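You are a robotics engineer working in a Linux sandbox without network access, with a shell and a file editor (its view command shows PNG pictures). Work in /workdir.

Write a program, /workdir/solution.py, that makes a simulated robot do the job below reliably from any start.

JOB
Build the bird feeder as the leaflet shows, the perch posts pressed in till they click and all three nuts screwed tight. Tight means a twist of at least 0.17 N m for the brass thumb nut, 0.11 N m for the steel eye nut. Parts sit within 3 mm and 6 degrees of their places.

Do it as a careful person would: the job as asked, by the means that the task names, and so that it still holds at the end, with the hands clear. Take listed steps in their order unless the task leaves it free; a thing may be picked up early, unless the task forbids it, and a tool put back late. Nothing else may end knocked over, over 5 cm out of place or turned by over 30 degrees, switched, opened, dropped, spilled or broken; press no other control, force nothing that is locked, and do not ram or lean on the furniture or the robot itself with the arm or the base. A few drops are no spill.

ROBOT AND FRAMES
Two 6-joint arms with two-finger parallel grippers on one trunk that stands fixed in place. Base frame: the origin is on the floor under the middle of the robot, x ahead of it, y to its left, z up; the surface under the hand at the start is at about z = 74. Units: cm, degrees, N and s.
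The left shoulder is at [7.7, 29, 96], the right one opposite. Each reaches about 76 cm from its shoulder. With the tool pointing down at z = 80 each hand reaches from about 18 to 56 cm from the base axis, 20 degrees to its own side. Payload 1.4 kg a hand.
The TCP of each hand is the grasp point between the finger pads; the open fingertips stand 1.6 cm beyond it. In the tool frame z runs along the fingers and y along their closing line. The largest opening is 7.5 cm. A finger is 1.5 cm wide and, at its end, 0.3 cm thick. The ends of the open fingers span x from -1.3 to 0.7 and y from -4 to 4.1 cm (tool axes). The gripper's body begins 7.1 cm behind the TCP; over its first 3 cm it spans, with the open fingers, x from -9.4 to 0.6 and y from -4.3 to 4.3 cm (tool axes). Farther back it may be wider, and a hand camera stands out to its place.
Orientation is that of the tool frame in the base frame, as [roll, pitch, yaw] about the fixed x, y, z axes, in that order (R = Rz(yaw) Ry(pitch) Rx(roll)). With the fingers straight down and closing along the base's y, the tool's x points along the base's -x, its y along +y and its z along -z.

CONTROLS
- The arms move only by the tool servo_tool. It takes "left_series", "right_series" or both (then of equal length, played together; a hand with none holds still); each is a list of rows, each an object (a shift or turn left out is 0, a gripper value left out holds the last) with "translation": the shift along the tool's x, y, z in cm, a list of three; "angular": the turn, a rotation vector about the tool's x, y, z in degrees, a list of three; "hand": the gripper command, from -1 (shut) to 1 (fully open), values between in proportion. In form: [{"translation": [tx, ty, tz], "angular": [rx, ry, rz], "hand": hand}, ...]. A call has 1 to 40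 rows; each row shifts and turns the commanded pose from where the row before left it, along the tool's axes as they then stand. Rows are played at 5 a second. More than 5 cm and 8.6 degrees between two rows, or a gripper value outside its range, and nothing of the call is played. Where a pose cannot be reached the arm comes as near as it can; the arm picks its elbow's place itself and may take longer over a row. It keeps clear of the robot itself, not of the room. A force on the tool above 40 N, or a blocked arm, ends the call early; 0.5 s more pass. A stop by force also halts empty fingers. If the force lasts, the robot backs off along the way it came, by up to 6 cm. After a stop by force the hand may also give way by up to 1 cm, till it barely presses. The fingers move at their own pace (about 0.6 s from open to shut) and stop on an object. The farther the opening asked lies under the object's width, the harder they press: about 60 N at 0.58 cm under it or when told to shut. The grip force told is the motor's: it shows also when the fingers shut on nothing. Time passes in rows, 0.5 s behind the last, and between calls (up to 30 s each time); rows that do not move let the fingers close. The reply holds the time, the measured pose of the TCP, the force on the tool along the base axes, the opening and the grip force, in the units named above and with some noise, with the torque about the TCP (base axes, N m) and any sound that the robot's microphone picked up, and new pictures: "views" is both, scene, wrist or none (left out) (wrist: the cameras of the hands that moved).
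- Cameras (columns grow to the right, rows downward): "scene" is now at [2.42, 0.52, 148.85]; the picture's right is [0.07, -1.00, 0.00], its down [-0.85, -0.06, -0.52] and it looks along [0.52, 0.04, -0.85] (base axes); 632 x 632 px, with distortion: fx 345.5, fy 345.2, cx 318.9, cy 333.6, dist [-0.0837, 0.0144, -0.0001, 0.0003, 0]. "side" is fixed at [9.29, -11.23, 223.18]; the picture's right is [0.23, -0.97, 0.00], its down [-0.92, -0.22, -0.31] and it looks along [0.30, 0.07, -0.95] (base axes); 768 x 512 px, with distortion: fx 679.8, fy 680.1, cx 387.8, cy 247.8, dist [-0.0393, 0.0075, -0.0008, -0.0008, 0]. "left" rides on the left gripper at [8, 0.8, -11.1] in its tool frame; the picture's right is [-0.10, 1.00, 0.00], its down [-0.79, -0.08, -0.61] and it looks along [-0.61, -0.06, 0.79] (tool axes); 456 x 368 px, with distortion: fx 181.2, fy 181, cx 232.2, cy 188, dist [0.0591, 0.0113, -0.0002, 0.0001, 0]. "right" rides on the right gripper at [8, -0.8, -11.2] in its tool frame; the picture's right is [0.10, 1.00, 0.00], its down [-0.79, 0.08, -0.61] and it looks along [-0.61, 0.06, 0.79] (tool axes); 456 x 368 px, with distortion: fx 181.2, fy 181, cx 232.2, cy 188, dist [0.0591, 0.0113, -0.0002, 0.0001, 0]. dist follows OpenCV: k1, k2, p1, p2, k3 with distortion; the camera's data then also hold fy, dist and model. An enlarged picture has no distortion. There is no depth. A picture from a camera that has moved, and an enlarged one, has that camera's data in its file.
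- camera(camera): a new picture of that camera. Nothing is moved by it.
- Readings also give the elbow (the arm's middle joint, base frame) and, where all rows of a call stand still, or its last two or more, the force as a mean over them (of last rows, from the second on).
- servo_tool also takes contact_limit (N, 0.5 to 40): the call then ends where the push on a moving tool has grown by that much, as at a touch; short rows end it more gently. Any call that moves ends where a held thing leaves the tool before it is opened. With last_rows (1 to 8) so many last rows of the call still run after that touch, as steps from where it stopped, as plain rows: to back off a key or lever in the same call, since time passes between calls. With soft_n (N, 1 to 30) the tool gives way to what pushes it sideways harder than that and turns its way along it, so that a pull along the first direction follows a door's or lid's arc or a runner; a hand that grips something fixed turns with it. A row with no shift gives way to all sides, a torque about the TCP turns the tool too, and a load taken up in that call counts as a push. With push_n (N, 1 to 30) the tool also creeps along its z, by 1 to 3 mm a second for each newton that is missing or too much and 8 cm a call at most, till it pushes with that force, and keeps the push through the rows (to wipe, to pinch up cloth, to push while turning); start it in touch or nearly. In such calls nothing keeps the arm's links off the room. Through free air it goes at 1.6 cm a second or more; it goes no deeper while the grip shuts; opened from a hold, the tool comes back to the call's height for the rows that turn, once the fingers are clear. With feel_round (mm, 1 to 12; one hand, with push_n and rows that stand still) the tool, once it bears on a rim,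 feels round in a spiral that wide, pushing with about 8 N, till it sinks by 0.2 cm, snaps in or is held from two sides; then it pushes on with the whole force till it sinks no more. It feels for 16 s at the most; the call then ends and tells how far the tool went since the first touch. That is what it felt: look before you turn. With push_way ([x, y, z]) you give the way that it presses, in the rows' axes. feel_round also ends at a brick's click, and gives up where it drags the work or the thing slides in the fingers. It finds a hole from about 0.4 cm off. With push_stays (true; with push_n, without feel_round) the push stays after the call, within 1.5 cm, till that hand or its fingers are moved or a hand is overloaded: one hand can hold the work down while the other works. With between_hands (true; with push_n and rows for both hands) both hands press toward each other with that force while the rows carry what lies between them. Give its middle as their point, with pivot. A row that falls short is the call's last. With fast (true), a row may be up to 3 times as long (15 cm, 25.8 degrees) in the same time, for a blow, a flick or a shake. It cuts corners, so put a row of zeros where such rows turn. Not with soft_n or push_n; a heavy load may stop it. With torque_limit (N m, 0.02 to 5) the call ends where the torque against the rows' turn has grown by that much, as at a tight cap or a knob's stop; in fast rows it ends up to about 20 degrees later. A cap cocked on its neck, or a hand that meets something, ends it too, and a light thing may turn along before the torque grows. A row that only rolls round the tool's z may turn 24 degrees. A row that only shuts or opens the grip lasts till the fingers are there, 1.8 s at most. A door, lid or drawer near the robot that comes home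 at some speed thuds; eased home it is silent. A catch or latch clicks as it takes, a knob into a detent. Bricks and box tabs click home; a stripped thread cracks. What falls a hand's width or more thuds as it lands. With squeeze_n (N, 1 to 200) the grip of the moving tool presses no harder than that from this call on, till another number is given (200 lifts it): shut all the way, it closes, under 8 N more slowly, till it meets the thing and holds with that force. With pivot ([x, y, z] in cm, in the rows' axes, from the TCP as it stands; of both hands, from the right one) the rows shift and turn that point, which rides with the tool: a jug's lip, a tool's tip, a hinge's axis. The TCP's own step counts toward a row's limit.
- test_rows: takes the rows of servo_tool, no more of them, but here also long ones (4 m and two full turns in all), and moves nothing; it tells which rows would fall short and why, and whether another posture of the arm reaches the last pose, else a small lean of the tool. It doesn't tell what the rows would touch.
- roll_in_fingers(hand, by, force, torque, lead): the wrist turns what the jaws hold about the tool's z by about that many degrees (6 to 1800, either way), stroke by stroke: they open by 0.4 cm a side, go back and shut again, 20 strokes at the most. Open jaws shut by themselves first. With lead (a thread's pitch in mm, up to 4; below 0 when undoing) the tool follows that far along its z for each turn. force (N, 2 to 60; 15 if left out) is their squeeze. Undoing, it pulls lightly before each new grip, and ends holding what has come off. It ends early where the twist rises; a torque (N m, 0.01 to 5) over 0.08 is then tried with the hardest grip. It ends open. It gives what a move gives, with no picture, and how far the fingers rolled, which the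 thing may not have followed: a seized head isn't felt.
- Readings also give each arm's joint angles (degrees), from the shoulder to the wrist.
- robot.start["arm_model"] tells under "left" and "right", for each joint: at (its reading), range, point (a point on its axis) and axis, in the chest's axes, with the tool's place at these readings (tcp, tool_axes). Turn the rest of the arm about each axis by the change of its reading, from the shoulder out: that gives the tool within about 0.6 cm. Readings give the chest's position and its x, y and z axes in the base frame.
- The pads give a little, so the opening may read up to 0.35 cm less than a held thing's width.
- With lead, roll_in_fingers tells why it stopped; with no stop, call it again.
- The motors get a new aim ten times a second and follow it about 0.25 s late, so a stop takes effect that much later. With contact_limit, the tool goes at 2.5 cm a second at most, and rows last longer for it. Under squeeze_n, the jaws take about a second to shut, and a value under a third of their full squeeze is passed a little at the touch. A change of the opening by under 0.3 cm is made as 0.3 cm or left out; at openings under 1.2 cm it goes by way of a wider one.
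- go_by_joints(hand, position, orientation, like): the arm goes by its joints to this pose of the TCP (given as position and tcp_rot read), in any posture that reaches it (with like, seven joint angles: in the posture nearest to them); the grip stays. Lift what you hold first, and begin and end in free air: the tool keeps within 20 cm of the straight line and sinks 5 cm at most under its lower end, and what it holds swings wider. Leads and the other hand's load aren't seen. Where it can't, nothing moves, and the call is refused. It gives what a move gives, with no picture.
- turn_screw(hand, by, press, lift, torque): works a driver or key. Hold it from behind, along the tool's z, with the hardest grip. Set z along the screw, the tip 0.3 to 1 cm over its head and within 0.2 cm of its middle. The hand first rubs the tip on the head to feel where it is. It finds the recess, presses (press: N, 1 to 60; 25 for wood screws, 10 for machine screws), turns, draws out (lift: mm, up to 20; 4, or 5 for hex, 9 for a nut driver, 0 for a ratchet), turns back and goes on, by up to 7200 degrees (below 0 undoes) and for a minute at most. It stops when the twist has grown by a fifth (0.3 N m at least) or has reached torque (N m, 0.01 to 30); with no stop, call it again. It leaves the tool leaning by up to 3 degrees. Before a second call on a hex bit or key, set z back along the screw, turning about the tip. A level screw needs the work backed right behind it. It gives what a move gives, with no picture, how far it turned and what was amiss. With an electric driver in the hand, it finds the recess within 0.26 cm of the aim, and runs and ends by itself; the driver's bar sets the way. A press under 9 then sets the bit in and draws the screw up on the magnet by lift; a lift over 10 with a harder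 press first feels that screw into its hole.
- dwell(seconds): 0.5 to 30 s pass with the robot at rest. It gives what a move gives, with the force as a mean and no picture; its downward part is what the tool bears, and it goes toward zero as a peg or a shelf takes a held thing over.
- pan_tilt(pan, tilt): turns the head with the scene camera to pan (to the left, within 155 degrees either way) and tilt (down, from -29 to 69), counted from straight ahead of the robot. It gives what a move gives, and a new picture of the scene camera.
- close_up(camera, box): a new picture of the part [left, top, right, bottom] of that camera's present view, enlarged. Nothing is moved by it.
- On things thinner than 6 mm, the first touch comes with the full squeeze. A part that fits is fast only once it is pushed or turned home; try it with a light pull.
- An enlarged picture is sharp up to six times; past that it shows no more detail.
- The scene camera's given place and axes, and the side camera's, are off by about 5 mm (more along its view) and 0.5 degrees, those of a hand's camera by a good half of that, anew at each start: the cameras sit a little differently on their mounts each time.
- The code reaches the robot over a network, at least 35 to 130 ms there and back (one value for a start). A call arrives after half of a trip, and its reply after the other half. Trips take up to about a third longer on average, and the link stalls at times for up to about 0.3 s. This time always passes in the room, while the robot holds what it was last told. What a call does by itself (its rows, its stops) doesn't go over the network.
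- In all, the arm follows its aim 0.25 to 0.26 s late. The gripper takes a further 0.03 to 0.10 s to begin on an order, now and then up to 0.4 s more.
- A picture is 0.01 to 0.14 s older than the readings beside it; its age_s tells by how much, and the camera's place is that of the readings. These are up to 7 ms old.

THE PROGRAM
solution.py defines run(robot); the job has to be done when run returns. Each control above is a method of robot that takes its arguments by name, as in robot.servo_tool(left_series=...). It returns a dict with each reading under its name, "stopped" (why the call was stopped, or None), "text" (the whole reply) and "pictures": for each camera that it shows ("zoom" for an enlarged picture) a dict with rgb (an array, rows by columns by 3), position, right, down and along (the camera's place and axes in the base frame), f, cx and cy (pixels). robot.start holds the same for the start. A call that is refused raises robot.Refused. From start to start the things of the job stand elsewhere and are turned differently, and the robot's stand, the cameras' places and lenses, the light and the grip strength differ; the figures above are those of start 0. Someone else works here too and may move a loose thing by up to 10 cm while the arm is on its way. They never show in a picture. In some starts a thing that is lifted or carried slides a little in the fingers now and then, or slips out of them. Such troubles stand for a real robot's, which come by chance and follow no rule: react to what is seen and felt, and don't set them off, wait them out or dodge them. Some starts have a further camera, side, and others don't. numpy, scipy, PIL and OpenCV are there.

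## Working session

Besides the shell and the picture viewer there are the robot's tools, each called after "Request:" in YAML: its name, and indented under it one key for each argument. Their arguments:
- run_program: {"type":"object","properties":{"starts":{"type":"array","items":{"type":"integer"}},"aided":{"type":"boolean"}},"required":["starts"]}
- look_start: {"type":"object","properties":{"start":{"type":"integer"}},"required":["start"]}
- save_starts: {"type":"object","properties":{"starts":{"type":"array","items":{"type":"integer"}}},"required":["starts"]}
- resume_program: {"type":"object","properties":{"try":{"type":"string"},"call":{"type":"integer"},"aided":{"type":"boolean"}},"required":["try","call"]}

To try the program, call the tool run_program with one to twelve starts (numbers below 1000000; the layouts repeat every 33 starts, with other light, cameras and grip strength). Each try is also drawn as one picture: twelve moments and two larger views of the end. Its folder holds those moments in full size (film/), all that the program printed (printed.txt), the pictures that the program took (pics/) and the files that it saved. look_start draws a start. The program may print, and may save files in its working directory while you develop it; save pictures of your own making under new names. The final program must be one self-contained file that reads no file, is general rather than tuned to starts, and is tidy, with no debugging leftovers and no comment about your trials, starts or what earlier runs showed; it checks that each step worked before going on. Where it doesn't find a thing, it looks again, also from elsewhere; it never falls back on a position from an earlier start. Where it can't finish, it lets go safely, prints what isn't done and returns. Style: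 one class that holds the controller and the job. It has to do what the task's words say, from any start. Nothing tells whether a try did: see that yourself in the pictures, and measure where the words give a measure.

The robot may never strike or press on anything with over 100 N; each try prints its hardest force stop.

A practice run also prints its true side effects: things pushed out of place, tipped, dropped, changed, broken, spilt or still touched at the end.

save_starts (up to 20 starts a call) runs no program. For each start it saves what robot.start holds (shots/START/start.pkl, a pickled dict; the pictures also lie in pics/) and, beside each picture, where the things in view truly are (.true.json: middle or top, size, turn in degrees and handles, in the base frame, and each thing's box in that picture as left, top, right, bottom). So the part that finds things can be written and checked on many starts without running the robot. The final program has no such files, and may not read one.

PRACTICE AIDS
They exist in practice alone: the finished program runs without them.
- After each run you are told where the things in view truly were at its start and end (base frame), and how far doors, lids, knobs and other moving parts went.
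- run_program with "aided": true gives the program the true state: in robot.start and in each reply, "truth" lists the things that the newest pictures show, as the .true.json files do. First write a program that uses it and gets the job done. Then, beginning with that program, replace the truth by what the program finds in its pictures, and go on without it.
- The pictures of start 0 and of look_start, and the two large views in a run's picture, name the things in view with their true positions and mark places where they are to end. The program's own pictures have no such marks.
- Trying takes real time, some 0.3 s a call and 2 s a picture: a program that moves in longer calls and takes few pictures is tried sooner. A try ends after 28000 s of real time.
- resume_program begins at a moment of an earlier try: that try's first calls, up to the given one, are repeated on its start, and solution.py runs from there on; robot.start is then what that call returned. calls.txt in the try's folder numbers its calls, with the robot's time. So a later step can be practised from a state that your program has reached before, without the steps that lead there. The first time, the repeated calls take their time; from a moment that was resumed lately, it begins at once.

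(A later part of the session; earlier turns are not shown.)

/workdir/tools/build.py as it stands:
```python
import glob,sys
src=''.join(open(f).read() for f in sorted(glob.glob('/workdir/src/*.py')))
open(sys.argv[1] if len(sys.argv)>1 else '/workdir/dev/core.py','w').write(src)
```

```bash
cd /workdir && cat src/40_plan.py src/45_choose.py src/50_move.py
```

```text
    # ------------------------------------------------------------ keeping clear

    def obstacles(self, hand, skip=(), other_arm=True):
        """Convex solids in the room, each with the low and high corner of a box round it."""
        found = [(corners.min(0), corners.max(0), hull(corners), 'robot') for corners in ROBOT_BOXES]
        for name in self.things:
            if name not in skip:
                found += self.solids_at(name, self.pose(name))
        F = self.true_links(OTHER[hand])
        for k, corners in ARM_BOXES if other_arm else []:
            found.append((apply(F[k], corners).min(0) - 1, apply(F[k], corners).max(0) + 1, moved_solids(F[k], hull(corners), 1), 'robot'))
        return found

    def solids_at(self, name, T):
        corners = apply(T, self.shape(name)['bounds'])
        return list(zip(corners.min(1), corners.max(1), moved_solids(T, self.shape(name)['solids']), [name] * len(corners)))

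    def clearances(self, hand, T, width, obstacles, load=None):
        """The least gaps, up to 3 cm, at many tool poses: of the fingers with their load (points in the
        tool frame), and of the rest of the arm."""
        base = self.value[hand + ' base']
        F = [base @ f for f in links(hand, np.nan_to_num(joint_angles(hand, inv(base) @ T)))]
        half = np.reshape(width, (-1, 1)) / 2
        fingers = carried(T, FINGER_BALLS, half * np.sign(FINGER_BALLS[:, 1]))
        near = gaps(fingers, FINGER_BALLS[:, 3], obstacles)
        if load is not None:
            near = np.minimum(near, gaps(carried(T, load), np.zeros(len(load)), obstacles))
        body = [carried(T, CARRIAGE_BALLS, np.maximum(half - 1.6, 0) * CARRIAGE_BALLS[:, 1] / 3.2), carried(T, MOTOR_BALLS[hand])]
        P = np.concatenate(body + [carried(F[k], B) for k, B in ARM_BALLS.items()], 1)
        radii = np.concatenate([CARRIAGE_BALLS, MOTOR_BALLS[hand], *ARM_BALLS.values()])[:, 3]
        count = len(CARRIAGE_BALLS) + len(MOTOR_BALLS[hand])
        own = (P[:, :count] - F[1][:, None, :3, 3]) @ F[1][:, :3, :3]
        own[..., 2] -= np.clip(own[..., 2], 0, 26.4)
        to_upper_arm = (np.linalg.norm(own, axis=2) - radii[:count]).min(1) - 5.4
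        return near, np.minimum(gaps(P, radii, obstacles), to_upper_arm)

    def tools_at(self, hand, Q):
        """True tool poses for many sets of readings, with the present sag."""
        return self.value[hand + ' base'] @ links(hand, Q + self.joint_errors(hand, self.angles[hand]))[-1]

    def route(self, hand, start, goal, width, obstacles, load=None, margin=1.5):
        """Joint readings to pass on a free way between two postures, or None."""
        def gap(Q):
            return np.minimum(*self.clearances(hand, self.tools_at(hand, Q), width, obstacles, load))

        ends = np.array([start, goal])
        tight, places = gap(ends), self.tools_at(hand, ends)[:, :3, 3]

        def free_part(a, b):
            """How far along the way from a to b it is free."""
            Q = np.linspace(a, b, 2 + int(np.abs((b - a) * SWEEP).sum() / 1.5))
            away = np.linalg.norm(self.tools_at(hand, Q)[:, None, :3, 3] - places, axis=2)
            needed = np.minimum(margin, (tight - 0.15 + 0.15 * away).min(1))
            blocked = np.flatnonzero((gap(Q) < needed) | (joint_room(Q) < min(2, joint_room(ends).min() - 0.1)))
            return 1.0 if not len(blocked) else max(0, blocked[0] - 2) / (len(Q) - 1)

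        if free_part(start, goal) == 1:
            return [goal]
        trees = [[(start, None)], [(goal, None)]]
        for k in range(300):
            aim = start + (goal - start) * self.rng.random() + self.rng.normal(0, 8 + k / 4, 6) * [1, 1, 1, 1, 0.7, 1]
            aim += [0, -12, -4, 8, 0, 0]
            tips = []
            for tree in trees[::1 if k % 2 else -1]:
                near = min(tree, key=lambda node: np.abs((node[0] - aim) * SWEEP).sum())
                part = free_part(near[0], aim)
                if part == 0:
                    break
                aim = near[0] + part * (aim - near[0])
                tree.append((aim, near))
                tips.append(tree[-1])
            if len(tips) == 2 and part == 1:
                first, second = (list(branch(tip)) for tip in tips[::1 if k % 2 else -1])
                return shortened(first[::-1] + second[1:], lambda a, b: free_part(a, b) == 1, self.rng)[1:]
        return None

    # ------------------------------------------------------------ choosing hand, grip and place

    def reach_cost(self, hand, T, lifts):
        """How awkward many tool poses are, with the same ones raised; infinite out of reach."""
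        room = np.min([joint_room(self.angles_for(hand, shift(0, 0, z) @ T)) for z in lifts], 0)
        return np.where(room > 3, np.maximum(14 - room, 0) ** 2 / 60 + 1.6 * (1 + T[..., 2, 2]), np.inf)

    def crowding_cost(self, hand, T, widths, obstacles, lifts):
        """How tight it is at many tool poses and above them; infinite where the arm has no room."""
        cost = np.zeros(len(T))
        for z in lifts:
            i = np.flatnonzero(cost < np.inf)
            if len(i):
                fingers, body = self.clearances(hand, shift(0, 0, z) @ T[i], widths[i], obstacles)
                tight = np.maximum(1.6 - body, 0) ** 2 + 4 * np.maximum(0.13 - fingers, 0)
                cost[i] = np.where((fingers > 0.04) & (body > 0.35), np.maximum(cost[i], tight), np.inf)
        return cost

    def stances(self, hand, T, widths, obstacles, lifts, extra=0.0):
        """Tool poses to choose from, a row for each grasp.  Their crowding is worked out only when needed."""
        return dict(hand=hand, poses=T, widths=np.broadcast_to(widths, T.shape[:2]), obstacles=obstacles, lifts=lifts,
                    cost=self.reach_cost(hand, T, (0, lifts[-1])) + extra, checked=np.zeros(T.shape[:2], bool))

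    def cheapest(self, costs, stages, limit=np.inf):
        """The least cost, under a limit, of a grasp with one of its stances at each stage; gives it with
        the grasp's row and the stances' columns, or None."""
        while len(costs):
            total = costs + sum(stage['cost'].min(1) for stage in stages)
            best = np.argsort(total)[:min(60, np.count_nonzero(total < limit))]
            if not len(best):
                break
            columns = [stage['cost'][best].argmin(1) for stage in stages]
            for stage, column in zip(stages, columns):
                fresh = ~stage['checked'][best, column]
                if fresh[0]:
                    i = best[fresh], column[fresh]
                    stage['cost'][i] += self.crowding_cost(stage['hand'], stage['poses'][i], stage['widths'][i],
                                                           stage['obstacles'], stage['lifts'])
                    stage['checked'][i] = True
                    break
            else:
                return total[best[0]], best[0], [column[0] for column in columns]
        return None

    def free_places(self, name):
        """The places on the floor that a part of this kind may still go to."""
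        taken = [self.seat[n] for n in self.seat if kind(n) == kind(name)]
        return [T for T in PLACES[kind(name)][0] if all(apart(T, other)[0] > 1 for other in taken)]

    def fitting_goal(self, name):
        """The poses in which a part may be put into the feeder."""
        _, keep_above, rises = PLACES[kind(name)]
        tips = [shift(0, 0, 0.17) @ turn(0, a) for a in (5, -5)] if name == 'wedge' else [np.eye(4)]
        poses = np.concatenate([self.pose('floor') @ T @ tip @ alike(name) for T in self.free_places(name) for tip in tips])
        return dict(fits=True, poses=poses, plane=(UP, keep_above), extra=0.0, lean=16 if kind(name) in NUTS else 90,
                    lifts=(0, 1.5, max(4, rises[0] / 2), max(4, rises[0] + 1.5)))

    def leaving(self, name, hand, G, widths, goal):
        """The stances in which a hand may let go of a part at a goal."""
        T = goal['poses'][None] @ G[:, None]
        extra = np.where(T[..., 2, 2] < -np.cos(goal['lean'] * DEG), goal['extra'], np.inf)
        return self.stances(hand, T, np.maximum(widths + 0.45, 1.25)[:, None], self.obstacles(hand, [name], False), goal['lifts'], extra)

    def best_move(self, name, source, goal, slant=False, limit=np.inf):
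        """The best way to take a part from a pose to a goal, or None.  The goal keeps what holds for all
        sources of one attitude."""
        attitude = tuple(np.round(source[2, :3], 1))
        if attitude not in goal:
            G, widths, costs = grasps(name, [ground_under(source), goal['plane']])
            goal[attitude] = G, widths, costs, [self.leaving(name, hand, G, widths, goal) for hand in SIDE if len(G)]
        G, widths, costs, ends = goal[attitude]
        best = None
        for end in ends:
            usable = np.flatnonzero(costs + end['cost'].min(1) < limit)
            if not len(usable):
                continue
            T, openings, extra = slanted(source @ G[usable], widths[usable], *self.slants(name, slant))
            start = self.stances(end['hand'], T, openings, end['obstacles'] + self.solids_at(name, source), (0, 1.5, 4), extra)
            some = dict(end, **{key: end[key][usable] for key in ('poses', 'widths', 'cost', 'checked')})
            found = self.cheapest(costs[usable], [start, some], limit)
            end['cost'][usable], end['checked'][usable] = some['cost'], some['checked']
            if found:
                limit, g, (s, t) = found
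                best = dict(name=name, hand=end['hand'], cost=limit, grasp=G[usable[g]], width=widths[usable[g]], goal=goal,
                            reach=inv(source) @ T[g, s], opening=openings[g, s], target=goal['poses'][t])
        return best

    def slants(self, name, slant):
        """By how much the fingers may be turned and tipped against a part when they take it."""
        if not slant:
            return [0], [0]
        if self.parent[name]:
            return [0], [0, 3, -3, 6, -6]
        return [0] if kind(name) in ('cup', 'thumb') else [0, 15, -15, 30, -30, 45, -45], [0, 10, -10, 20, -20, 32, -32]

    def footprint(self, name, T):
        return cv2.convexHull(apply(T, self.shape(name)['corners'])[:, :2].astype(np.float32))

    def room_map(self, skip, lanes=()):
        """For each square centimetre (x, y + 100), how far it lies from things, lanes and the table's rim."""
        free = np.zeros((120, 200), np.uint8)
        cv2.fillConvexPoly(free, np.round(self.table[..., ::-1] + [100, 0]).astype(np.int32), 1)
        free = cv2.dilate(free, np.ones((3, 3), np.uint8))
        for outline in [self.footprint(n, self.pose(n)) for n in self.things if n not in skip] + list(lanes):
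            cv2.fillConvexPoly(free, np.round(outline[..., ::-1] + [100, 0]).astype(np.int32), 0)
        return cv2.distanceTransform(free, cv2.DIST_L2, 5) - 0.5

    def room_at(self, room, name, T):
        x, y = np.round(apply(T, self.shape(name)['edges'][::3, :3])[:, :2] + [0, 100]).astype(int).T
        return room[np.clip(x, 0, 119), np.clip(y, 0, 199)].min()

    def free_spots(self, room, name, count):
        """Well spread places on the table with room round them, those within easy reach first."""
        grid = np.array(list(itertools.product(range(25, 70), range(-48, 49))))
        spare = room[grid[:, 0], grid[:, 1] + 100] - min(self.shape(name)['size'][:2]) / 2
        far = np.hypot(grid[:, 0] - 6, np.abs(grid[:, 1]) - 30)
        spots = []
        for k in np.argsort(0.05 * np.linalg.norm(grid - [30, 0], axis=1) + 0.3 * np.maximum(far - 46, 0) - np.minimum(spare, 4)):
            if spare[k] > 1 and len(spots) < count and all(np.linalg.norm(grid[k] - p) > 7 for p in spots):
                spots.append(grid[k])
        return spots

    def table_goal(self, name, rest, onward=True, lanes=()):
        """Free poses on the table for a part, each with the cost of taking it on into the feeder from there."""
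        room, fitting, poses, extra = self.room_map([name], lanes), self.fitting_goal(name), [], []
        standing = tilt(rest) < 5
        for (x, y), yaw in itertools.product(self.free_spots(room, name, 14), range(0, self.shape(name)['headings'] if standing else 360, 20)):
            T = shift(x, y, TABLE) @ turn(2, yaw) @ rest
            spare = self.room_at(room, name, T)
            if spare > 1:
                move = onward and self.best_move(name, T, fitting, limit=min(extra, default=np.inf) + 1.5)
                poses += list(T @ alike(name)) if standing else [T]
                far = np.hypot(x - 6, abs(y) - 30)
                cost = move['cost'] if move else 9 + 0.3 * max(far - 42, 0) + 0.3 * max(3 - spare, 0)
                extra += [cost] * (len(poses) - len(extra))
        return dict(fits=False, poses=np.array(poses or [shift(999) @ rest]), extra=np.array(extra or [0]), lean=90, lifts=(0, 1.5, 4),
                    plane=ground_under(shift(0, 0, TABLE) @ rest))

    def plan(self, name):
        """The best next move for a part: into the feeder, or to a place from where that can be done."""
        source, fitting = self.pose(name), self.fitting_goal(name)
        move = self.best_move(name, source, fitting)
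        if not move or move['cost'] > 4:
            move = self.best_move(name, source, fitting, True, move['cost'] if move else 8) or move
        if (not move or move['cost'] > 5) and kind(name) != 'pane':
            for rest in [rests(name)[name == 'eye'], rests(name)[0]][:1 + (name == 'eye')]:
                limit = move['cost'] + 1 if move else np.inf
                goal = self.table_goal(name, rest)
                move = self.best_move(name, source, goal, False, limit) or self.best_move(name, source, goal, True, limit) or move
        return move

    # ------------------------------------------------------------ travelling

    def held(self, hand):
        return next((n for n in self.things if self.parent[n] == hand), None)

    def go(self, hand, goal, opening=None):
        """Takes an arm through free air to some joint readings."""
        self.anchor(hand)
        name = self.held(hand)
        load = None if name is None else apply(self.value[name], self.shape(name)['edges'][::3, :3])
        obstacles, width = self.obstacles(hand, [name]), max(self.width[hand], opening or 0)
        for margin in (2.8, 2.2, 1.6, 1.2, 0.8):
            passing = self.route(hand, self.angles[hand], goal, width, obstacles, load, margin)
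            if passing is not None:
                way = self.joint_way(hand, passing)
                answer = self.robot.test_rows(**{hand + '_series': rows(self.command[hand], way[:40])})['text']
                if 'short' not in answer:
                    return self.insist(self.play({hand: way}, opening))
                self.note('route refused', answer)
        raise Trouble(f'the {hand} arm finds no free way')

    def anchor(self, hand):
        """Rows count from the commanded pose, which pushing shifts unseen; a move by joints sets it anew."""
        if hand in self.adrift:
            self.adrift.discard(hand)
            T = self.reading[hand]
            try:
                self.call('go_by_joints', hand=hand, position=T[:3, 3].tolist(), like=self.reply[hand + '_joint angles'],
                          orientation=Rotation.from_matrix(T[:3, :3]).as_euler('xyz', degrees=True).tolist())
            except self.robot.Refused as refusal:
                self.note('anchor refused', refusal)
            self.note('anchored', np.round(delta(self.command[hand], T), 2), np.round(delta(T, self.reading[hand]), 2))
            self.command[hand] = T

    def insist(self, trouble):
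        if trouble:
            raise Trouble(trouble)

    def travel(self, hand, T, opening=None):
        goal = self.angles_for(hand, T)
        if joint_room(goal) < 0:
            raise Trouble(f'the {hand} arm cannot reach a pose')
        self.go(hand, goal, opening)

    def park(self, hand):
        if np.abs(self.angles[hand] - PARK).max() > 3:
            self.go(hand, PARK)

    def hover(self, hand, T, heights, opening=None):
        """Travels to the first of some heights above a pose that is within reach."""
        height = next((z for z in heights if joint_room(self.angles_for(hand, shift(0, 0, z) @ T)) > 2), heights[-1])
        self.travel(hand, shift(0, 0, height) @ T, opening)

    def grip(self, hand, opening, force=None):
        """Opens or shuts the fingers with the arm at rest."""
        self.play({hand: [self.command[hand]]}, opening, **({} if force is None else dict(squeeze_n=force)))

    def nudge(self, hand, T, length=2.0, gain=0.7, **options):
        """Moves the tool toward the true pose T by adding a share of what is missing to the present command."""
        aim = self.command[hand] @ step(gain * delta(self.reading[hand], self.commanded(hand, T)))
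        return self.play({hand: straight(self.command[hand], aim, length, 5)}, **options)

    def slide(self, hand, way, length=2.0, **options):
        """Shifts the command by a vector of the room."""
        A = self.command[hand]
        return self.play({hand: straight(A, A @ shift(*(self.pose(hand)[:3, :3].T @ way)), length)}, **options)

    def home_in(self, hand, goal, tolerance, tries=4):
        """Nudges the tool to the true pose goal() until it is near enough."""
        for _ in range(tries):
            far, turned = apart(self.pose(hand), goal())
            if far + 0.05 * turned < tolerance:
                break
            self.insist(self.nudge(hand, goal()))

    # ------------------------------------------------------------ handling parts

    def pick(self, move):
        hand, name, width = move['hand'], move['name'], move['width']

        def tool(height=0.0):
            return shift(0, 0, height) @ self.pose(name) @ move['reach']

        self.park(OTHER[hand])
        wider = np.minimum(move['opening'] + np.array([1.2, 0.5, 0]), 7.5)
        fingers, body = self.clearances(hand, np.array([tool()] * 3), wider, self.obstacles(hand))
        self.hover(hand, tool(), (6, 5, 4), wider[np.argmax((fingers > fingers[2] - 0.02) & (body > min(body[2], 1.5) - 0.02))])
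        self.look_around(hand)
        if not self.inspect(hand, name):
            raise Trouble(f'{name} is not where it was')
        self.insist(self.glide(hand, tool(1.8)))
        self.inspect(hand, name)
        self.home_in(hand, lambda: tool(1.8), 0.22, 2)
        self.insist(self.slide(hand, tool(0.05)[:3, 3] - self.pose(hand)[:3, 3], 0.3))
        self.inspect(hand, name)
        self.home_in(hand, tool, 0.16, 2)
        self.note('before closing', np.round(delta(self.pose(hand), tool()), 2), self.reply[hand + '_force'])
        self.grip(hand, 0, SQUEEZE.get(kind(name), 30))
        self.note('closed', self.width[hand], width)
        if not -0.5 < self.width[hand] - width < 0.3:
            raise Trouble(f'the fingers missed {name}')
        self.take_hold(hand, name, move['grasp'], apart(move['grasp'], move['reach'])[1])
        self.insist(self.slide(hand, 4 * UP, 1.0))
        self.inspect(hand, name)
        self.note('in hand', np.round(delta(move['grasp'], inv(self.value[name])) * [1, 1, 1, 57, 57, 57], 2))

    def take_hold(self, hand, name, grasp, slant):
        """Tells the filter that the fingers have shut on a thing, which centres and squares it."""
        self.attach(name, hand)
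        A = adjoint(grasp)
        self.loosen(name, A @ spread((0.05 + slant / 60, 0.5, 0.04 + slant / 100), (5 + slant, 1 + slant / 8, 8 + slant)) @ A.T)
        across = [1, 3, 5]

        def linearise():
            held = self.value[name] @ grasp
            return (adjoint(inv(grasp)) @ self.rates(name, hand))[across], delta(held, np.eye(4))[across]

        self.update(*linearise(), spread(0.03, 0.6)[across][:, across], 3, linearise)

    def let_go(self, hand, name, parent):
        self.grip(hand, max(self.width[hand] + 0.5, 1.25))
        self.attach(name, parent)
        self.loosen(name, spread(0.06, 1))

    def destination(self, hand, name, goal):
        """The best of a goal's poses for a part as it now sits in the fingers, or None."""
        G = inv(self.value[name])[None]
        raised = dict(goal, poses=shift(0, 0, 0.35) @ goal['poses'])
        found = self.cheapest(np.zeros(1), [self.leaving(name, hand, G, np.array([self.width[hand]]), raised)])
        return found and goal['poses'][found[2][0]]

    def put_down(self, hand, name, T):
        def tool(height=0.0):
            return shift(0, 0, height) @ T @ inv(self.value[name])

        self.hover(hand, tool(), (4, 3, 2))
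        self.look_around(hand)
        self.inspect(hand, name)
        self.insist(self.glide(hand, tool(0.5)))
        self.home_in(hand, lambda: tool(0.5), 0.25, 2)
        self.insist(self.slide(hand, (tool(-0.25)[2, 3] - self.pose(hand)[2, 3]) * UP, 0.15))
        self.note('put', np.round(delta(self.pose(name), T), 2), self.reply[hand + '_force'])
        self.let_go(hand, name, None)
        self.grip(hand, min(self.width[hand] + 0.7, 7.5))
        self.enter(name, T @ inv(T) @ self.pose(name), spread(0.2, 3))
        self.insist(self.slide(hand, 4 * UP, 1.0))
        self.inspect(hand, name)

    def fit_in(self, hand, name, target):
        place, rises = inv(self.pose('floor')) @ target, PLACES[kind(name)][2]

        def tool(height=0.0):
            return self.pose('floor') @ shift(0, 0, height) @ place @ inv(self.value[name])

        def miss(height=0.0):
            D = inv(self.pose('floor')) @ self.pose(name) @ inv(shift(0, 0, height) @ place)
            at = place[:3, 3] + height * UP
            return np.r_[apply(D, at) - at, delta(np.eye(4), D)[3:] / DEG]

        def look(*cameras):
            for camera in cameras:
                self.inspect(camera, name, ['floor'], 2.5)

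        self.hover(hand, tool(), rises[0] + np.array([4, 2.5, 1.5]))
        self.loosen('floor', level_spread(self.pose('floor'), np.zeros(3), 0.05, 0.2, 0, 0))
        self.look_around(hand)
        look(hand)
        for rise in rises:
            self.insist(self.glide(hand, tool(rise + 0.4), 1.5))
            look(hand, 'scene')
            self.note('seen', miss(rise + 0.4))
            self.home_in(hand, lambda: tool(rise + 0.4), 0.1)
            look(hand)
            self.home_in(hand, lambda: tool(rise + 0.4), 0.09)
            self.note('aimed', miss(rise + 0.4))
            self.insist(self.slide(hand, -(miss(rise)[2] + min(rise + 0.35, 1.1)) * UP, 0.15))
            self.note('pushed', miss(), self.reply[hand + '_force'])
            if miss(rise)[2] > -0.35:
                way = (self.pose(hand)[:3, :3].T @ -UP).tolist()
                self.play({hand: [self.command[hand]] * 2}, push_n=6, feel_round=4, push_way=way)
                self.note('felt', miss(), self.reply[hand + '_force'], self.reply['text'])
                self.command[hand] = self.reading[hand]
                self.adrift.add(hand)
            look(hand)
            self.note('seen', miss())
        if kind(name) == 'post':
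            way = (self.pose(hand)[:3, :3].T @ -UP).tolist()
            self.play({hand: [self.command[hand]] * 10}, push_n=20, push_way=way)
            self.note('pressed', miss(), self.reply[hand + '_force'], self.reply['text'])
            self.adrift.add(hand)
            look(hand)
            self.note('seen', miss())
            self.glide(hand, self.pose(hand))
        self.let_go(hand, name, 'floor')
        self.seat[name] = min(self.free_places(name), key=lambda T: apart(T, place)[0])
        self.insist(self.slide(hand, 4 * UP, 1.0))
        look(hand)
        self.note('left at', miss())

    def carry_out(self, move):
        hand, name, goal = move['hand'], move['name'], move['goal']
        self.pick(move)
        self.note('snap')
        target = self.destination(hand, name, goal)
        if target is None:
            raise Trouble(f'{name} sits badly in the fingers')
        (self.fit_in if goal['fits'] else self.put_down)(hand, name, target)

    def begin(self):
        self.insist(self.play({h: self.joint_way(h, [PARK]) for h in SIDE}))
        self.lens['scene'] = self.call('pan_tilt', pan=0, tilt=58)['pictures']['scene']
        self.enter('scene', camera_pose(self.lens['scene']), spread((0.5, 0.5, 0.9), 0.5))
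        picture = self.survey()
        self.learn_table(picture)
        self.search(picture, THINGS)
        self.note('survey', picture)
        self.table = cv2.convexHull(np.vstack([self.footprint(n, self.pose(n)) for n in self.things]))
        for hand, s in SIDE.items():
            self.travel(hand, shift(30, 22 * s, 96) @ turn(2, -25 * s) @ turn(1, 165))
            self.look_around(hand)
            self.learn_fingers(hand)
            self.look_around(hand)
            self.park(hand)
```

```bash
cd /workdir && cat dev/rig.py tools/mk.py tools/last.sh tools/pics.py tmp/ld.py tmp/plan1.py dev/show.py solution.py
```

```text
"""dev wrapper: logging, pictures, snapshots for resume"""
from core import *
import core,sys,pickle,time,os,traceback,glob
from show import overlay
np.set_printoptions(suppress=True,linewidth=200,precision=2)
class Proxy:
    def __init__(s,robot,n=0): s.r=robot; s.n=n; s.start=robot.start; s.Refused=robot.Refused; s.t=robot.start['t']; s.log=open('moves.txt','w',buffering=1)
    def __getattr__(s,k):
        def f(**a):
            out=getattr(s.r,k)(**a); s.n+=1; s.t=out.get('t',s.t)
            if k not in('close_up','test_rows'):
                hs=[h for h in SIDE if h+'_series' in a or a.get('hand')==h]
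                s.log.write('%d %.1f %s %s rows%s %s\n'%(s.n,s.t,k,{x:v for x,v in a.items() if 'series' not in x},[len(a.get(h+'_series',[])) for h in hs],' '.join('%s p%s F%s M%s w%s f%s'%(h[0],out[h+'_position'],out[h+'_force'],out[h+'_ft_torque'],out[h+'_width'],out[h+'_finger_force']) for h in hs))+''.join('    '+l+'\n' for l in said(out)))
            return out
        return f
def said(r): return [l for l in r['text'].split('\n') if l and not l.startswith(('left_','right_','chest','head','t:')) and 'joints allow' not in l]
class Dev(FeederBuilder):
    k=0; keep=True
    def note(s,*w):
        if w[0]=='fit':
            _,n,p,f=w; s.k+=1
            print('   [%d] %s %s s%.2f n%d part%.2f moved%.2f odd%.0f'%(s.k,p['camera'],n,f['score'],f['count'],f['part'],f['moved'],f.get('odd',0)))
            if s.keep:
                im=p.get('im'); p['im']=overlay(p,s.shape(n),f['pose'],s.screens(p,n),1.5,(255,0,255) if f['score']>0.38 else (255,0,0),im); p.setdefault('k',s.k)
                cv2.imwrite('f%04d.jpg'%p['k'],p['im'][...,::-1])
                if n in s.things and (s.parent[n] in SIDE or s.keep=='all'): pickle.dump(dict(pic={k:p[k] for k in('rgb','f','cx','cy','camera')},view=s.pose(s.eye(p['camera'])),poses={m:s.pose(m) for m in s.things+list(SIDE)},width=dict(s.width),name=n),open('f%04d.pkl'%p['k'],'wb'))
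        elif w[0]=='snap': s.snap(*w[1:])
        elif w[0]=='survey':
            M=w[1]; im=M['rgb'].copy(); view=inv(s.pose('scene'))
            for n in s.things: overlay(M,s.shape(n),view@s.pose(n),s.screens(M,n),1,im=im)
            cv2.imwrite('survey%d.jpg'%s.robot.n,cv2.resize(im[im.shape[0]//4:im.shape[0]*4//5],None,fx=.6,fy=.6,interpolation=cv2.INTER_AREA)[...,::-1]); print('missing',[n for n in THINGS if n not in s.things])
        else: print('#%d %.0fs'%(s.robot.n,s.robot.t),*[said({'text':x}) if isinstance(x,str) and '\n' in x else x for x in w])
    def snap(s,tag=''):
        d={k:v for k,v in s.__dict__.items() if k!='robot'}
        d['lens']={c:{k:v for k,v in p.items() if k in('rgb','f','cx','cy','dist')} for c,p in s.lens.items()}; d['reply']={k:v for k,v in s.reply.items() if k!='pictures'}
        pickle.dump(d,open('snap%04d.pkl'%s.robot.n,'wb')); print('SNAP',s.robot.n,tag,'t=%.0f'%s.robot.t)
def boot(robot,snap=None):
    sys.stdout=open('out.txt','w',buffering=1)
    if snap is None: return Dev(Proxy(robot))
    b=Dev.__new__(Dev); b.__dict__.update(pickle.load(open(snap,'rb'))); b.robot=Proxy(robot,int(snap[-8:-4])); b.__dict__.setdefault('adrift',set()); return b
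def say(m): return None if m is None else 'MOVE %s %s %s cost %.1f w%.1f tilt %.0f slant %.0f to %s grasp at %s'%(m['name'],m['hand'],'fit' if m['goal']['fits'] else 'table',m['cost'],m['width'],180-tilt(m['target']@m['grasp']),apart(m['grasp'],m['reach'])[1],m['target'][:3,3],m['grasp'][:3,3])
#!/usr/bin/env python3
"""mk.py RUN CALL 'body' -> writes a dev solution.py"""
import sys,subprocess,textwrap
snap='' if sys.argv[1]=='-' else ",'/workdir/runs/%s/snap%04d.pkl'"%(sys.argv[1],int(sys.argv[2]))
open('/workdir/solution.py','w').write('''import sys; sys.path.insert(0,'/workdir/dev')
from rig import *
def run(robot):
    b=boot(robot%s)
    def do(*names):
        for n in names:
            while n not in b.seat:
                m=b.plan(n); print(say(m)); b.carry_out(m); b.snap(n)
    try:
%s
    except Exception: print(traceback.format_exc())
'''%(snap,textwrap.indent(sys.argv[3],' '*8)))
subprocess.run(['python3','/workdir/tools/build.py'],cwd='/workdir')
#!/bin/bash
# prints the log of the newest run (without fit lines unless $1=all)
d=$(ls -d /workdir/runs/*_start* | tail -1); echo $d
if [ "$1" = all ]; then cat $d/out.txt; else grep -v '^   \[' $d/out.txt | grep -v confirm; fi
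#!/usr/bin/env python3
"""pics.py [RUN] k1 k2 ... | a-b  -> tmp/a.jpg of the fit overlays"""
import sys,glob,os,cv2; sys.path.insert(0,'/workdir/dev')
from show import sheet
a=sys.argv[1:]; d=sorted(glob.glob('/workdir/runs/*_start*'))[-1]
if '_' in a[0]: d='/workdir/runs/'+a.pop(0)
fs=sorted(glob.glob(d+'/f0*.jpg')+glob.glob(d+'/f1*.jpg')+glob.glob(d+'/f2*.jpg')); out=[]
for x in a:
    lo,hi=(map(int,x.split('-')) if '-' in x else (int(x),int(x)))
    out+=[f for f in fs if lo<=int(f[-8:-4])<=hi]
n=len(out); cols=1 if n==1 else 2 if n<=4 else 3 if n<=9 else 4 if n<=16 else 5
w={1:800,2:600,3:450,4:360,5:300}[cols]
if os.path.exists('/workdir/tmp/a.jpg'): os.remove('/workdir/tmp/a.jpg')
sheet([cv2.imread(f)[...,::-1] for f in out],'/workdir/tmp/a.jpg',cols,(w,int(w*.8)),[f[-8:-4] for f in out])
import sys,pickle,time; sys.path.insert(0,'/workdir/dev')
from rig import *
class NoRobot:
    n=0;t=0
def ld(f):
    b=Dev.__new__(Dev); b.__dict__.update(pickle.load(open('/workdir/runs/'+f,'rb'))); b.robot=NoRobot(); return b
import sys; sys.argv=[sys.argv[0],'q']+sys.argv[1:]; exec(open('/workdir/tmp/det2.py').read().split('ims=[]')[0])
import os
ORDER=['wedge','pan','pan']+['post']*4+['rail']*2+['cup']*2+['end']*2+['pane']*2+['roof','bar','thumb','thumb','eye']
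def load(st):
    f=f'/workdir/tmp/state{st}.pkl'
    R=Fake(st); b=FeederBuilder(R)
    if os.path.exists(f): b.__dict__.update(pickle.load(open(f,'rb'))); return b
    b.lens['scene']=R.p; b.enter('scene',camera_pose(R.p),spread((.5,.5,.9),.5))
    for h in SIDE: b.angles[h]=np.array([-95.,-25,115,80,90,0])
    M=b.survey(); b.learn_table(M); b.search(M,THINGS)
    pickle.dump({k:b.__dict__[k] for k in ('value','parent','index','cov','things','angles')},open(f,'wb')); return b
if __name__=='__main__':
  for st in map(int,sys.argv[2:]):
    b=load(st); out=[]; b.table=cv2.convexHull(np.vstack([b.footprint(n,b.pose(n)) for n in b.things]))
    for i,k in enumerate(ORDER):
        if i==3 or b.pose('floor')[0,3]>50: b.value['floor'][0,3]=min(41,b.pose('floor')[0,3])
        names=[n for n in b.things if kind(n)==k and n not in b.seat]
        if not names: continue
        t0=time.time(); n=names[0]; s=k
        for step_ in range(3):
            p=b.plan(n)
            if not p: s+=' NONE%s'%np.round(b.pose(n)[:2,3]); break
            sl=apart(p['reach'],p['grasp'])[1]
            s+=' %s%.1f%s'%(p['hand'][0],p['cost'],'/s%.0f'%sl if sl>1 else '')
            if p['goal']['fits']: break
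            b.value[n]=p['target']; b.parent[n]=None; s+='>%s'%np.round(p['target'][:2,3])
        T=p['target'] if p and p['goal']['fits'] else b.pose('floor')@b.free_places(n)[0]
        out.append(s+(' (%.0fs)'%(time.time()-t0) if time.time()-t0>3 else ''))
        b.seat[n]=min(b.free_places(n),key=lambda P:apart(b.pose('floor')@P,T)[0]); b.value[n]=b.seat[n]; b.parent[n]='floor'
    print(st,np.round(b.pose('floor')[:2,3]),' | '.join(out),flush=True)

import cv2,numpy as np
from core import *
def sheet(ims,out,cols=5,size=(380,310),labels=None):
    ims=[cv2.resize(i,size,interpolation=cv2.INTER_AREA) for i in ims]
    if labels:
        for i,l in zip(ims,labels): cv2.putText(i,str(l),(4,16),0,0.5,(255,255,0),1,cv2.LINE_AA)
    while len(ims)%cols: ims.append(np.zeros_like(ims[0]))
    cv2.imwrite(out,np.vstack([np.hstack(ims[k:k+cols]) for k in range(0,len(ims),cols)])[...,::-1])
def overlay(pic,shape,T,others=np.zeros((0,14,4)),scale=2,col=(255,0,255),im=None):
    im=cv2.resize(pic['rgb'],None,fx=scale,fy=scale,interpolation=cv2.INTER_CUBIC) if im is None else im
    P=visible_edges(pic,shape,T,others)[0]
    for u in (pixels(pic,apply(T,P))+.5)*scale-.5: cv2.circle(im,tuple(np.round(u*16).astype(int).tolist()),18,col,-1,cv2.LINE_AA,4)
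    return im
import sys; sys.path.insert(0,'/workdir/dev')
from rig import *
def run(robot):
    b=boot(robot,'/workdir/runs/015_start8/snap0179.pkl')
    def do(*names):
        for n in names:
            while n not in b.seat:
                m=b.plan(n); print(say(m)); b.carry_out(m); b.snap(n)
    try:

        L=[]; h='left'
        def rec(): L.append(dict(cmd=b.command[h],rd=b.reading[h],F=b.reply[h+'_force'],M=b.reply[h+'_ft_torque']))
        for R in (turn(1,180),turn(1,150),turn(2,40)@turn(0,20)@turn(1,200)):
            T=shift(26,14,74)@R@shift(0,0,-1.6)
            b.travel(h,shift(0,0,4)@T,1.3); b.glide(h,shift(0,0,0.8)@T)
            for d in [(0,0,-1.4),(0,0,-.6),(0,0,-.6),(.6,0,0),(-1.2,0,0),(.6,.8,0),(0,-1.6,0),(0,.8,0),(0,0,1.2)]:
                print(b.slide(h,np.array(d),0.15),end=' '); rec()
            b.slide(h,5*UP)
        pickle.dump(L,open('L.pkl','wb'))
        b.loosen('floor',level_spread(b.pose('floor'),np.zeros(3),1,2)); b.park(h)
        p=b.zoom('scene',apply(b.pose('floor'),SHAPES['floor']['corners'])); b.refit(p,'floor',b.slack('floor'))
        n='post 3'; b.enter(n,b.seat[n],spread(0.1,1),'floor'); b.inspect('scene',n); print(b.value[n])
        G=shift(0,0,2.6)@turn(2,90)@turn(1,180); b.enter(n,b.seat[n],spread(0.1,1),'floor')
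        def tool(z=0): return shift(0,0,z)@b.pose(n)@G
        b.travel(h,tool(5),3.5); b.look_around(h); b.inspect(h,n,['floor']); print(b.value[n])
        b.glide(h,tool(1.5)); b.inspect(h,n,['floor']); print(b.value[n]); b.home_in(h,tool,0.1); b.inspect(h,n,['floor']); print(b.value[n])
        b.grip(h,0,50); b.snap()
        for k in range(9):
            b.slide(h,-0.4*UP,0.15); print(k,b.reading[h][:3,3],b.reply[h+'_force'],b.reply[h+'_ft_torque'],said(b.reply))
        b.slide(h,3.4*UP,0.5); print(b.reading[h][:3,3],b.reply[h+'_force'])
        b.grip(h,3.5); b.slide(h,2*UP);  b.loosen(n,spread(0.2,2)); b.inspect(h,n,['floor']); print(b.value[n])

    except Exception: print(traceback.format_exc())
```

View /workdir/start0/pics/000_scene.png

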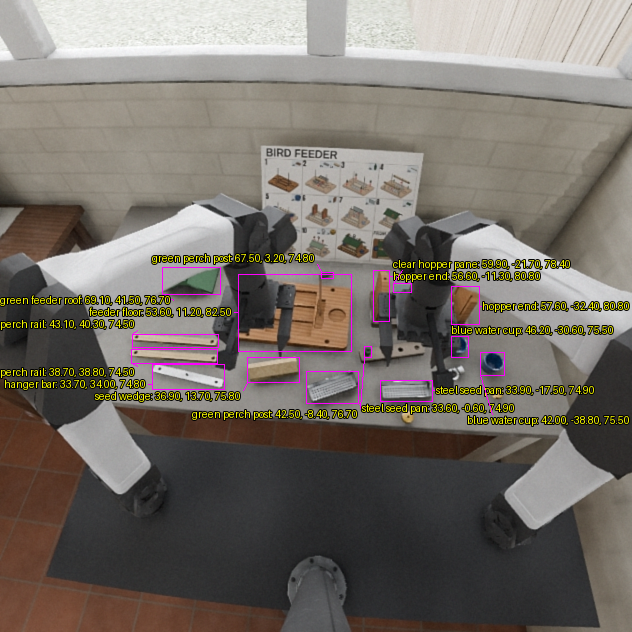

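```bash
cd /workdir && tools/mk.py 015_start8 179 "
h='left'
b.loosen('floor',level_spread(b.pose('floor'),np.zeros(3),1,2)); b.park(h)
p=b.zoom('scene',apply(b.pose('floor'),SHAPES['floor']['corners'])); b.refit(p,'floor',b.slack('floor'))
n='post 3'; b.enter(n,b.seat[n],spread(0.1,1),'floor'); b.inspect('scene',n); print(b.value[n])
G=shift(0,0,2.6)@turn(2,90)@turn(1,180); b.enter(n,b.seat[n],spread(0.1,1),'floor')
def tool(z=0): return shift(0,0,z)@b.pose(n)@G
print(b.pose(n), [joint_room(b.angles_for(h,b.pose(n)@shift(0,0,2.6)@turn(2,a)@turn(1,180))) for a in range(0,360,30)])
Gs=np.array([shift(0,0,2.6)@turn(2,a)@turn(1,180) for a in range(0,360,15)])
st=b.stances(h,(b.pose(n)@Gs)[:,None],2.2,b.obstacles(h,[n]),(0,1.5,4)); f=b.cheapest(np.zeros(len(Gs)),[st]); print(f); G=Gs[f[1]]
b.travel(h,tool(5),3.5); b.look_around(h); b.inspect(h,n,['floor']); print(b.value[n])
b.glide(h,tool(1.5)); b.inspect(h,n,['floor']); print(b.value[n]); b.home_in(h,tool,0.1); b.inspect(h,n,['floor']); print(b.value[n])
b.grip(h,0,50); b.snap()
for k in range(9):
    b.slide(h,-0.4*UP,0.15); print(k,b.reading[h][:3,3],b.reply[h+'_force'],b.reply[h+'_ft_torque'],said(b.reply))
b.slide(h,3.4*UP,0.5); print(b.reading[h][:3,3],b.reply[h+'_force'])
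b.grip(h,3.5); b.slide(h,2*UP);  b.loosen(n,spread(0.2,2)); b.inspect(h,n,['floor']); print(b.value[n])
"
```

```text
(no output)
```

Request:
resume_program:
  try: "015_start8"
  call: 179

```text
start 8: the program ran to its end; ended at 237 s after 29 calls; force stops 1, the hardest at 43 N; side effects: none; picture: runs/017_start8/film.png
truly, at the start (base frame, cm): feeder floor middle [42.5, 3.3, 82.5], turned -92.0 degrees; seed wedge middle [28.0, 10.3, 75.8], turned -86.0 degrees; steel seed pan middle [28.4, -21.2, 74.9], turned -83.0 degrees; blue water cup middle [62.6, -37.9, 75.5], turned -53.0 degrees; perch rail middle [33.9, 35.2, 74.5], turned -88.0 degrees; hopper end middle [51.8, -17.8, 80.8], turned -91.0 degrees; clear hopper pane middle [48.9, -28.4, 78.4], turned -91.0 degrees; steel seed pan middle [47.9, -48.7, 74.9], turned -139.0 degrees; blue water cup middle [35.8, -30.5, 75.5], turned 6.0 degrees; perch rail middle [38.7, 34.5, 74.5], turned -90.0 degrees; hopper end middle [51.5, -39.0, 80.8], turned 89.0 degrees; clear hopper pane middle [54.5, -28.5, 78.4], turned -91.0 degrees; green feeder roof middle [53.0, 30.3, 76.7], turned -171.0 degrees; hanger bar middle [26.4, 31.6, 74.8], turned -103.0 degrees; green perch post middle [29.8, -36.0, 74.8], turned 13.0 degrees; green perch post middle [28.0, -1.5, 74.8], turned 91.0 degrees
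truly, at the end (base frame, cm): feeder floor middle [42.0, 4.2, 82.5], turned -92.0 degrees; seed wedge middle [42.0, 4.2, 76.8], turned -92.0 degrees; steel seed pan middle [46.9, 3.9, 75.9], turned -92.0 degrees; blue water cup middle [62.6, -37.9, 75.5], turned -53.0 degrees; perch rail middle [33.9, 35.2, 74.5], turned -88.0 degrees; hopper end middle [51.8, -17.8, 80.8], turned -91.0 degrees; clear hopper pane middle [48.9, -28.4, 78.4], turned -91.0 degrees; steel seed pan middle [37.1, 4.3, 75.9], turned -92.0 degrees; blue water cup middle [35.8, -30.5, 75.5], turned 6.0 degrees; perch rail middle [38.7, 34.5, 74.5], turned -90.0 degrees; hopper end middle [51.5, -39.0, 80.8], turned 89.0 degrees; clear hopper pane middle [54.5, -28.5, 78.4], turned -91.0 degrees; green feeder roof middle [53.0, 30.3, 76.7], turned -171.0 degrees; hanger bar middle [26.4, 31.6, 74.8], turned -103.0 degrees; green perch post middle [29.8, -36.0, 74.8], turned 13.0 degrees; green perch post middle [34.2, 14.5, 77.1], turned -140.0 degrees
```

```bash
cd /workdir && tools/last.sh; tail -25 runs/017_start8/moves.txt | cut -c1-260
```

```text
/workdir/runs/017_start8
#180 202s anchored [-0.43  0.06  0.35  0.    0.    0.  ] [ 0.05  0.02 -0.04 -0.   -0.   -0.  ]
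[[  1.    -0.    -0.   -10.05]
 [ -0.     1.    -0.    -8.15]
 [  0.     0.     1.     0.94]
 [  0.     0.     0.     1.  ]]
[[-0.06  1.    0.01 35.55]
 [-1.   -0.06  0.   14.1 ]
 [ 0.   -0.01  1.   75.05]
 [ 0.    0.    0.    1.  ]] [np.float64(52.040319658209306), np.float64(49.97171246131654), np.float64(49.048180532467114), np.float64(49.54582746485527), np.float64(51.31527521659521), np.float64(40.35457537095088), np.float64(10.138077902343966), np.float64(-22.232555402414903), np.float64(-56.287826704244395), np.float64(-33.39251859166535), np.float64(-0.4053471048126909), np.float64(30.466901309011135)]
(np.float64(6.150310523782565e-05), np.int64(23), [np.int64(0)])
[[  1.     0.     0.   -10.03]
 [ -0.     1.    -0.    -8.17]
 [ -0.     0.     1.     1.09]
 [  0.     0.     0.     1.  ]]
[[  1.     0.    -0.   -10.03]
 [ -0.     1.    -0.    -8.18]
 [  0.     0.     1.     1.09]
 [  0.     0.     0.     1.  ]]
[[  1.     0.    -0.   -10.03]
 [ -0.     1.    -0.    -8.17]
 [  0.     0.     1.     1.11]
 [  0.     0.     0.     1.  ]]
SNAP 195  t=222
0 [35.41 13.87 77.49] [0.4, -0.9, 8.1] [0.0, 0.05, -0.03] ['stops so far: 1, the hardest at 47 N']
1 [35.38 13.93 77.39] [-2.2, -1.6, 15.1] [-0.07, 0.04, -0.03] ['stops so far: 1, the hardest at 47 N']
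2 [35.36 13.93 77.23] [-3.7, -2.0, 24.6] [-0.15, 0.08, -0.01] ['heard: snap', 'stops so far: 1, the hardest at 47 N']
3 [35.27 14.03 77.07] [-5.4, -4.0, 28.0] [-0.19, 0.04, -0.02] ['stops so far: 1, the hardest at 47 N']
4 [35.09 14.17 76.74] [-5.9, -3.8, 31.2] [-0.13, 0.01, -0.02] ['stops so far: 1, the hardest at 47 N']
5 [35.01 14.29 76.64] [-5.3, -5.2, 37.6] [-0.07, 0.06, -0.04] ['stops so far: 1, the hardest at 47 N']
6 [35.37 13.99 77.22] [-1.7, -3.8, 16.3] [-0.15, 0.06, -0.03] ['stops so far: 2, the hardest at 47 N', 'stopped in row 2 (left hand): the force on the tool passed its limit at 43 N (the readings are from after the stop); the commanded pose is now the measured one']
7 [35.33 14.03 77.13] [-3.3, -3.4, 25.4] [-0.28, 0.03, -0.01] ['stops so far: 2, the hardest at 47 N']
8 [35.07 14.22 76.83] [-3.9, -4.2, 30.0] [-0.36, -0.08, -0.09] ['stops so far: 2, the hardest at 47 N']
[34.64 14.44 78.97] [0.4, -0.7, -6.4]
[[  1.     0.    -0.   -10.38]
 [ -0.     1.    -0.    -9.27]
 [  0.     0.     1.     1.04]
 [  0.     0.     0.     1.  ]]
    stops so far: 1, the hardest at 47 N
197 224.4 servo_tool {} rows[3] l p[35.38, 13.93, 77.39] F[-2.2, -1.6, 15.1] M[-0.07, 0.04, -0.03] w1.46 f55.0
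    stops so far: 1, the hardest at 47 N
198 225.6 servo_tool {} rows[3] l p[35.36, 13.93, 77.23] F[-3.7, -2.0, 24.6] M[-0.15, 0.08, -0.01] w1.45 f54.8
    heard: snap
    stops so far: 1, the hardest at 47 N
199 226.8 servo_tool {} rows[3] l p[35.27, 14.03, 77.07] F[-5.4, -4.0, 28.0] M[-0.19, 0.04, -0.02] w1.46 f55.0
    stops so far: 1, the hardest at 47 N
200 228.0 servo_tool {} rows[3] l p[35.09, 14.17, 76.74] F[-5.9, -3.8, 31.2] M[-0.13, 0.01, -0.02] w1.46 f55.1
    stops so far: 1, the hardest at 47 N
201 229.1 servo_tool {} rows[3] l p[35.01, 14.29, 76.64] F[-5.3, -5.2, 37.6] M[-0.07, 0.06, -0.04] w1.46 f55.0
    stops so far: 1, the hardest at 47 N
202 230.0 servo_tool {} rows[3] l p[35.37, 13.99, 77.22] F[-1.7, -3.8, 16.3] M[-0.15, 0.06, -0.03] w1.46 f54.7
    stops so far: 2, the hardest at 47 N
    stopped in row 2 (left hand): the force on the tool passed its limit at 43 N (the readings are from after the stop); the commanded pose is now the measured one
203 231.2 servo_tool {} rows[3] l p[35.33, 14.03, 77.13] F[-3.3, -3.4, 25.4] M[-0.28, 0.03, -0.01] w1.46 f55.1
    stops so far: 2, the hardest at 47 N
204 232.4 servo_tool {} rows[3] l p[35.07, 14.22, 76.83] F[-3.9, -4.2, 30.0] M[-0.36, -0.08, -0.09] w1.46 f55.2
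    stops so far: 2, the hardest at 47 N
205 234.3 servo_tool {} rows[7] l p[34.64, 14.44, 78.97] F[0.4, -0.7, -6.4] M[0.27, 0.21, -0.02] w1.46 f55.2
    stops so far: 2, the hardest at 47 N
206 235.9 servo_tool {} rows[1] l p[34.55, 14.34, 78.93] F[-0.7, -0.1, 0.0] M[-0.02, 0.0, 0.04] w3.47 f0.0
    stops so far: 2, the hardest at 47 N
207 236.7 servo_tool {} rows[1] l p[34.86, 14.33, 81.22] F[0.3, 0.4, -0.7] M[-0.01, 0.04, 0.01] w3.47 f0.0
    stops so far: 2, the hardest at 47 N
```

```bash
cd /workdir && tools/mk.py 017_start8 195 "
h='left'
L=[]
def rec(): L.append(dict(h=h,cmd=b.command[h],rd=b.reading[h],F=b.reply[h+'_force'],M=b.reply[h+'_ft_torque']))
rec()
for k in range(3):
    b.slide(h,-0.4*UP,0.15); rec(); print(k,b.reading[h][:3,3],b.reply[h+'_force'],said(b.reply))
b.slide(h,1.2*UP,0.3); rec()
for k in range(3):
    b.slide(h,np.array([2.3,0,0]),0.5); rec(); print(k,b.reading[h][:3,3],b.reply[h+'_force'],said(b.reply))
b.grip(h,3.5); b.slide(h,4*UP)
b.loosen('floor',level_spread(b.pose('floor'),np.zeros(3),3,15)); b.value['floor'][0,3]+=4; b.park(h)
p=b.zoom('scene',apply(b.pose('floor'),SHAPES['floor']['corners']),4); b.refit(p,'floor',b.slack('floor')); print(b.pose('floor'))
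h='right'
n=min(['pane 1','pane 2'],key=lambda n:b.pose(n)[0,3])
m=b.best_move(n,b.pose(n),b.fitting_goal(n),True); print(say(m))
G,W,C=grasps(n,[ground_under(b.pose(n)),(UP,1.4)])
st=b.stances(h,(b.pose(n)@G)[:,None],1.5,b.obstacles(h),(0,1.5,4)); f=b.cheapest(C,[st]); print(f); G=G[f[1]]
def tool(z=0): return shift(0,0,z)@b.pose(n)@G
b.hover(h,tool(),(5,4,3),2.0); b.look_around(h); b.inspect(h,n,['rack'])
b.glide(h,tool(2)); b.inspect(h,n,['rack']); b.home_in(h,tool,0.1); b.grip(h,0,30); b.snap(); rec()
for k in range(4):
    b.slide(h,np.array([-1.8,0,0]),0.4); rec(); print(k,b.reading[h][:3,3],b.reply[h+'_force'],said(b.reply))
b.grip(h,2); b.slide(h,3*UP)
pickle.dump(L,open('L.pkl','wb'))
"
```

```text
(no output)
```

Request:
resume_program:
  try: "017_start8"
  call: 195

```text
start 8: the program ran to its end; ended at 262 s after 28 calls; force stops 0; side effects: none; picture: runs/018_start8/film.png
truly, at the start (base frame, cm): feeder floor middle [42.5, 3.3, 82.5], turned -92.0 degrees; seed wedge middle [28.0, 10.3, 75.8], turned -86.0 degrees; steel seed pan middle [28.4, -21.2, 74.9], turned -83.0 degrees; blue water cup middle [62.6, -37.9, 75.5], turned -53.0 degrees; perch rail middle [33.9, 35.2, 74.5], turned -88.0 degrees; hopper end middle [51.8, -17.8, 80.8], turned -91.0 degrees; clear hopper pane middle [48.9, -28.4, 78.4], turned -91.0 degrees; steel seed pan middle [47.9, -48.7, 74.9], turned -139.0 degrees; blue water cup middle [35.8, -30.5, 75.5], turned 6.0 degrees; perch rail middle [38.7, 34.5, 74.5], turned -90.0 degrees; hopper end middle [51.5, -39.0, 80.8], turned 89.0 degrees; clear hopper pane middle [54.5, -28.5, 78.4], turned -91.0 degrees; green feeder roof middle [53.0, 30.3, 76.7], turned -171.0 degrees;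 hanger bar middle [26.4, 31.6, 74.8], turned -103.0 degrees; green perch post middle [29.8, -36.0, 74.8], turned 13.0 degrees; green perch post middle [28.0, -1.5, 74.8], turned 91.0 degrees
truly, at the end (base frame, cm): feeder floor middle [47.7, 2.4, 82.5], turned -103.0 degrees; seed wedge middle [47.7, 2.5, 76.8], turned -103.0 degrees; steel seed pan middle [52.5, 1.3, 75.9], turned -104.0 degrees; blue water cup middle [62.6, -37.9, 75.5], turned -53.0 degrees; perch rail middle [33.9, 35.2, 74.5], turned -88.0 degrees; hopper end middle [46.3, -18.2, 80.8], turned -91.0 degrees; clear hopper pane middle [43.3, -28.8, 78.4], turned -90.0 degrees; steel seed pan middle [42.8, 3.5, 75.9], turned -103.0 degrees; blue water cup middle [35.2, -30.5, 75.5], turned 8.0 degrees; perch rail middle [38.7, 34.5, 74.5], turned -90.0 degrees; hopper end middle [46.2, -39.4, 80.8], turned 90.0 degrees; clear hopper pane middle [49.0, -28.8, 78.4], turned -90.0 degrees; green feeder roof middle [53.0, 30.3, 76.7], turned -171.0 degrees; hanger bar middle [26.4, 31.6, 74.8], turned -103.0 degrees; green perch post middle [29.8, -36.0, 74.8], turned 13.0 degrees; green perch post middle [42.0, 14.0, 77.1], turned -141.0 degrees
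```

```bash
cd /workdir && tools/last.sh
```

```text
/workdir/runs/018_start8
0 [35.41 13.86 77.5 ] [0.0, -1.3, 7.6] ['stops so far: 1, the hardest at 47 N']
1 [35.4  13.92 77.33] [-0.4, -1.9, 11.6] ['heard: snap', 'stops so far: 1, the hardest at 47 N']
2 [35.36 13.94 77.24] [-3.2, -2.6, 23.9] ['stops so far: 1, the hardest at 47 N']
0 [37.49 14.01 77.48] [-2.2, 0.6, 0.2] ['stops so far: 1, the hardest at 47 N']
1 [39.76 13.96 77.55] [-0.6, 0.4, -0.3] ['stops so far: 1, the hardest at 47 N']
2 [42.07 13.86 77.55] [-3.3, 2.2, 0.5] ['stops so far: 1, the hardest at 47 N']
[[-0.23  0.97  0.01 47.8 ]
 [-0.97 -0.23  0.    2.57]
 [ 0.   -0.01  1.   74.09]
 [ 0.    0.    0.    1.  ]]
MOVE pane 2 right fit cost 0.9 w0.3 tilt 35 slant 0 to [44.54  3.35 78.07] grasp at [-0.2   0.    6.91]
(np.float64(0.18266259826951206), np.int64(52), [np.int64(0)])
SNAP 217  t=253
0 [ 48.66 -28.35  81.3 ] [3.5, 0.7, 0.6] ['stops so far: 1, the hardest at 47 N']
1 [ 46.64 -28.47  81.35] [3.1, 0.8, 0.1] ['stops so far: 1, the hardest at 47 N']
2 [ 44.81 -28.55  81.42] [2.7, -0.2, -1.1] ['stops so far: 1, the hardest at 47 N']
3 [ 43.27 -28.65  81.48] [2.8, 0.4, 0.9] ['stops so far: 1, the hardest at 47 N']
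```

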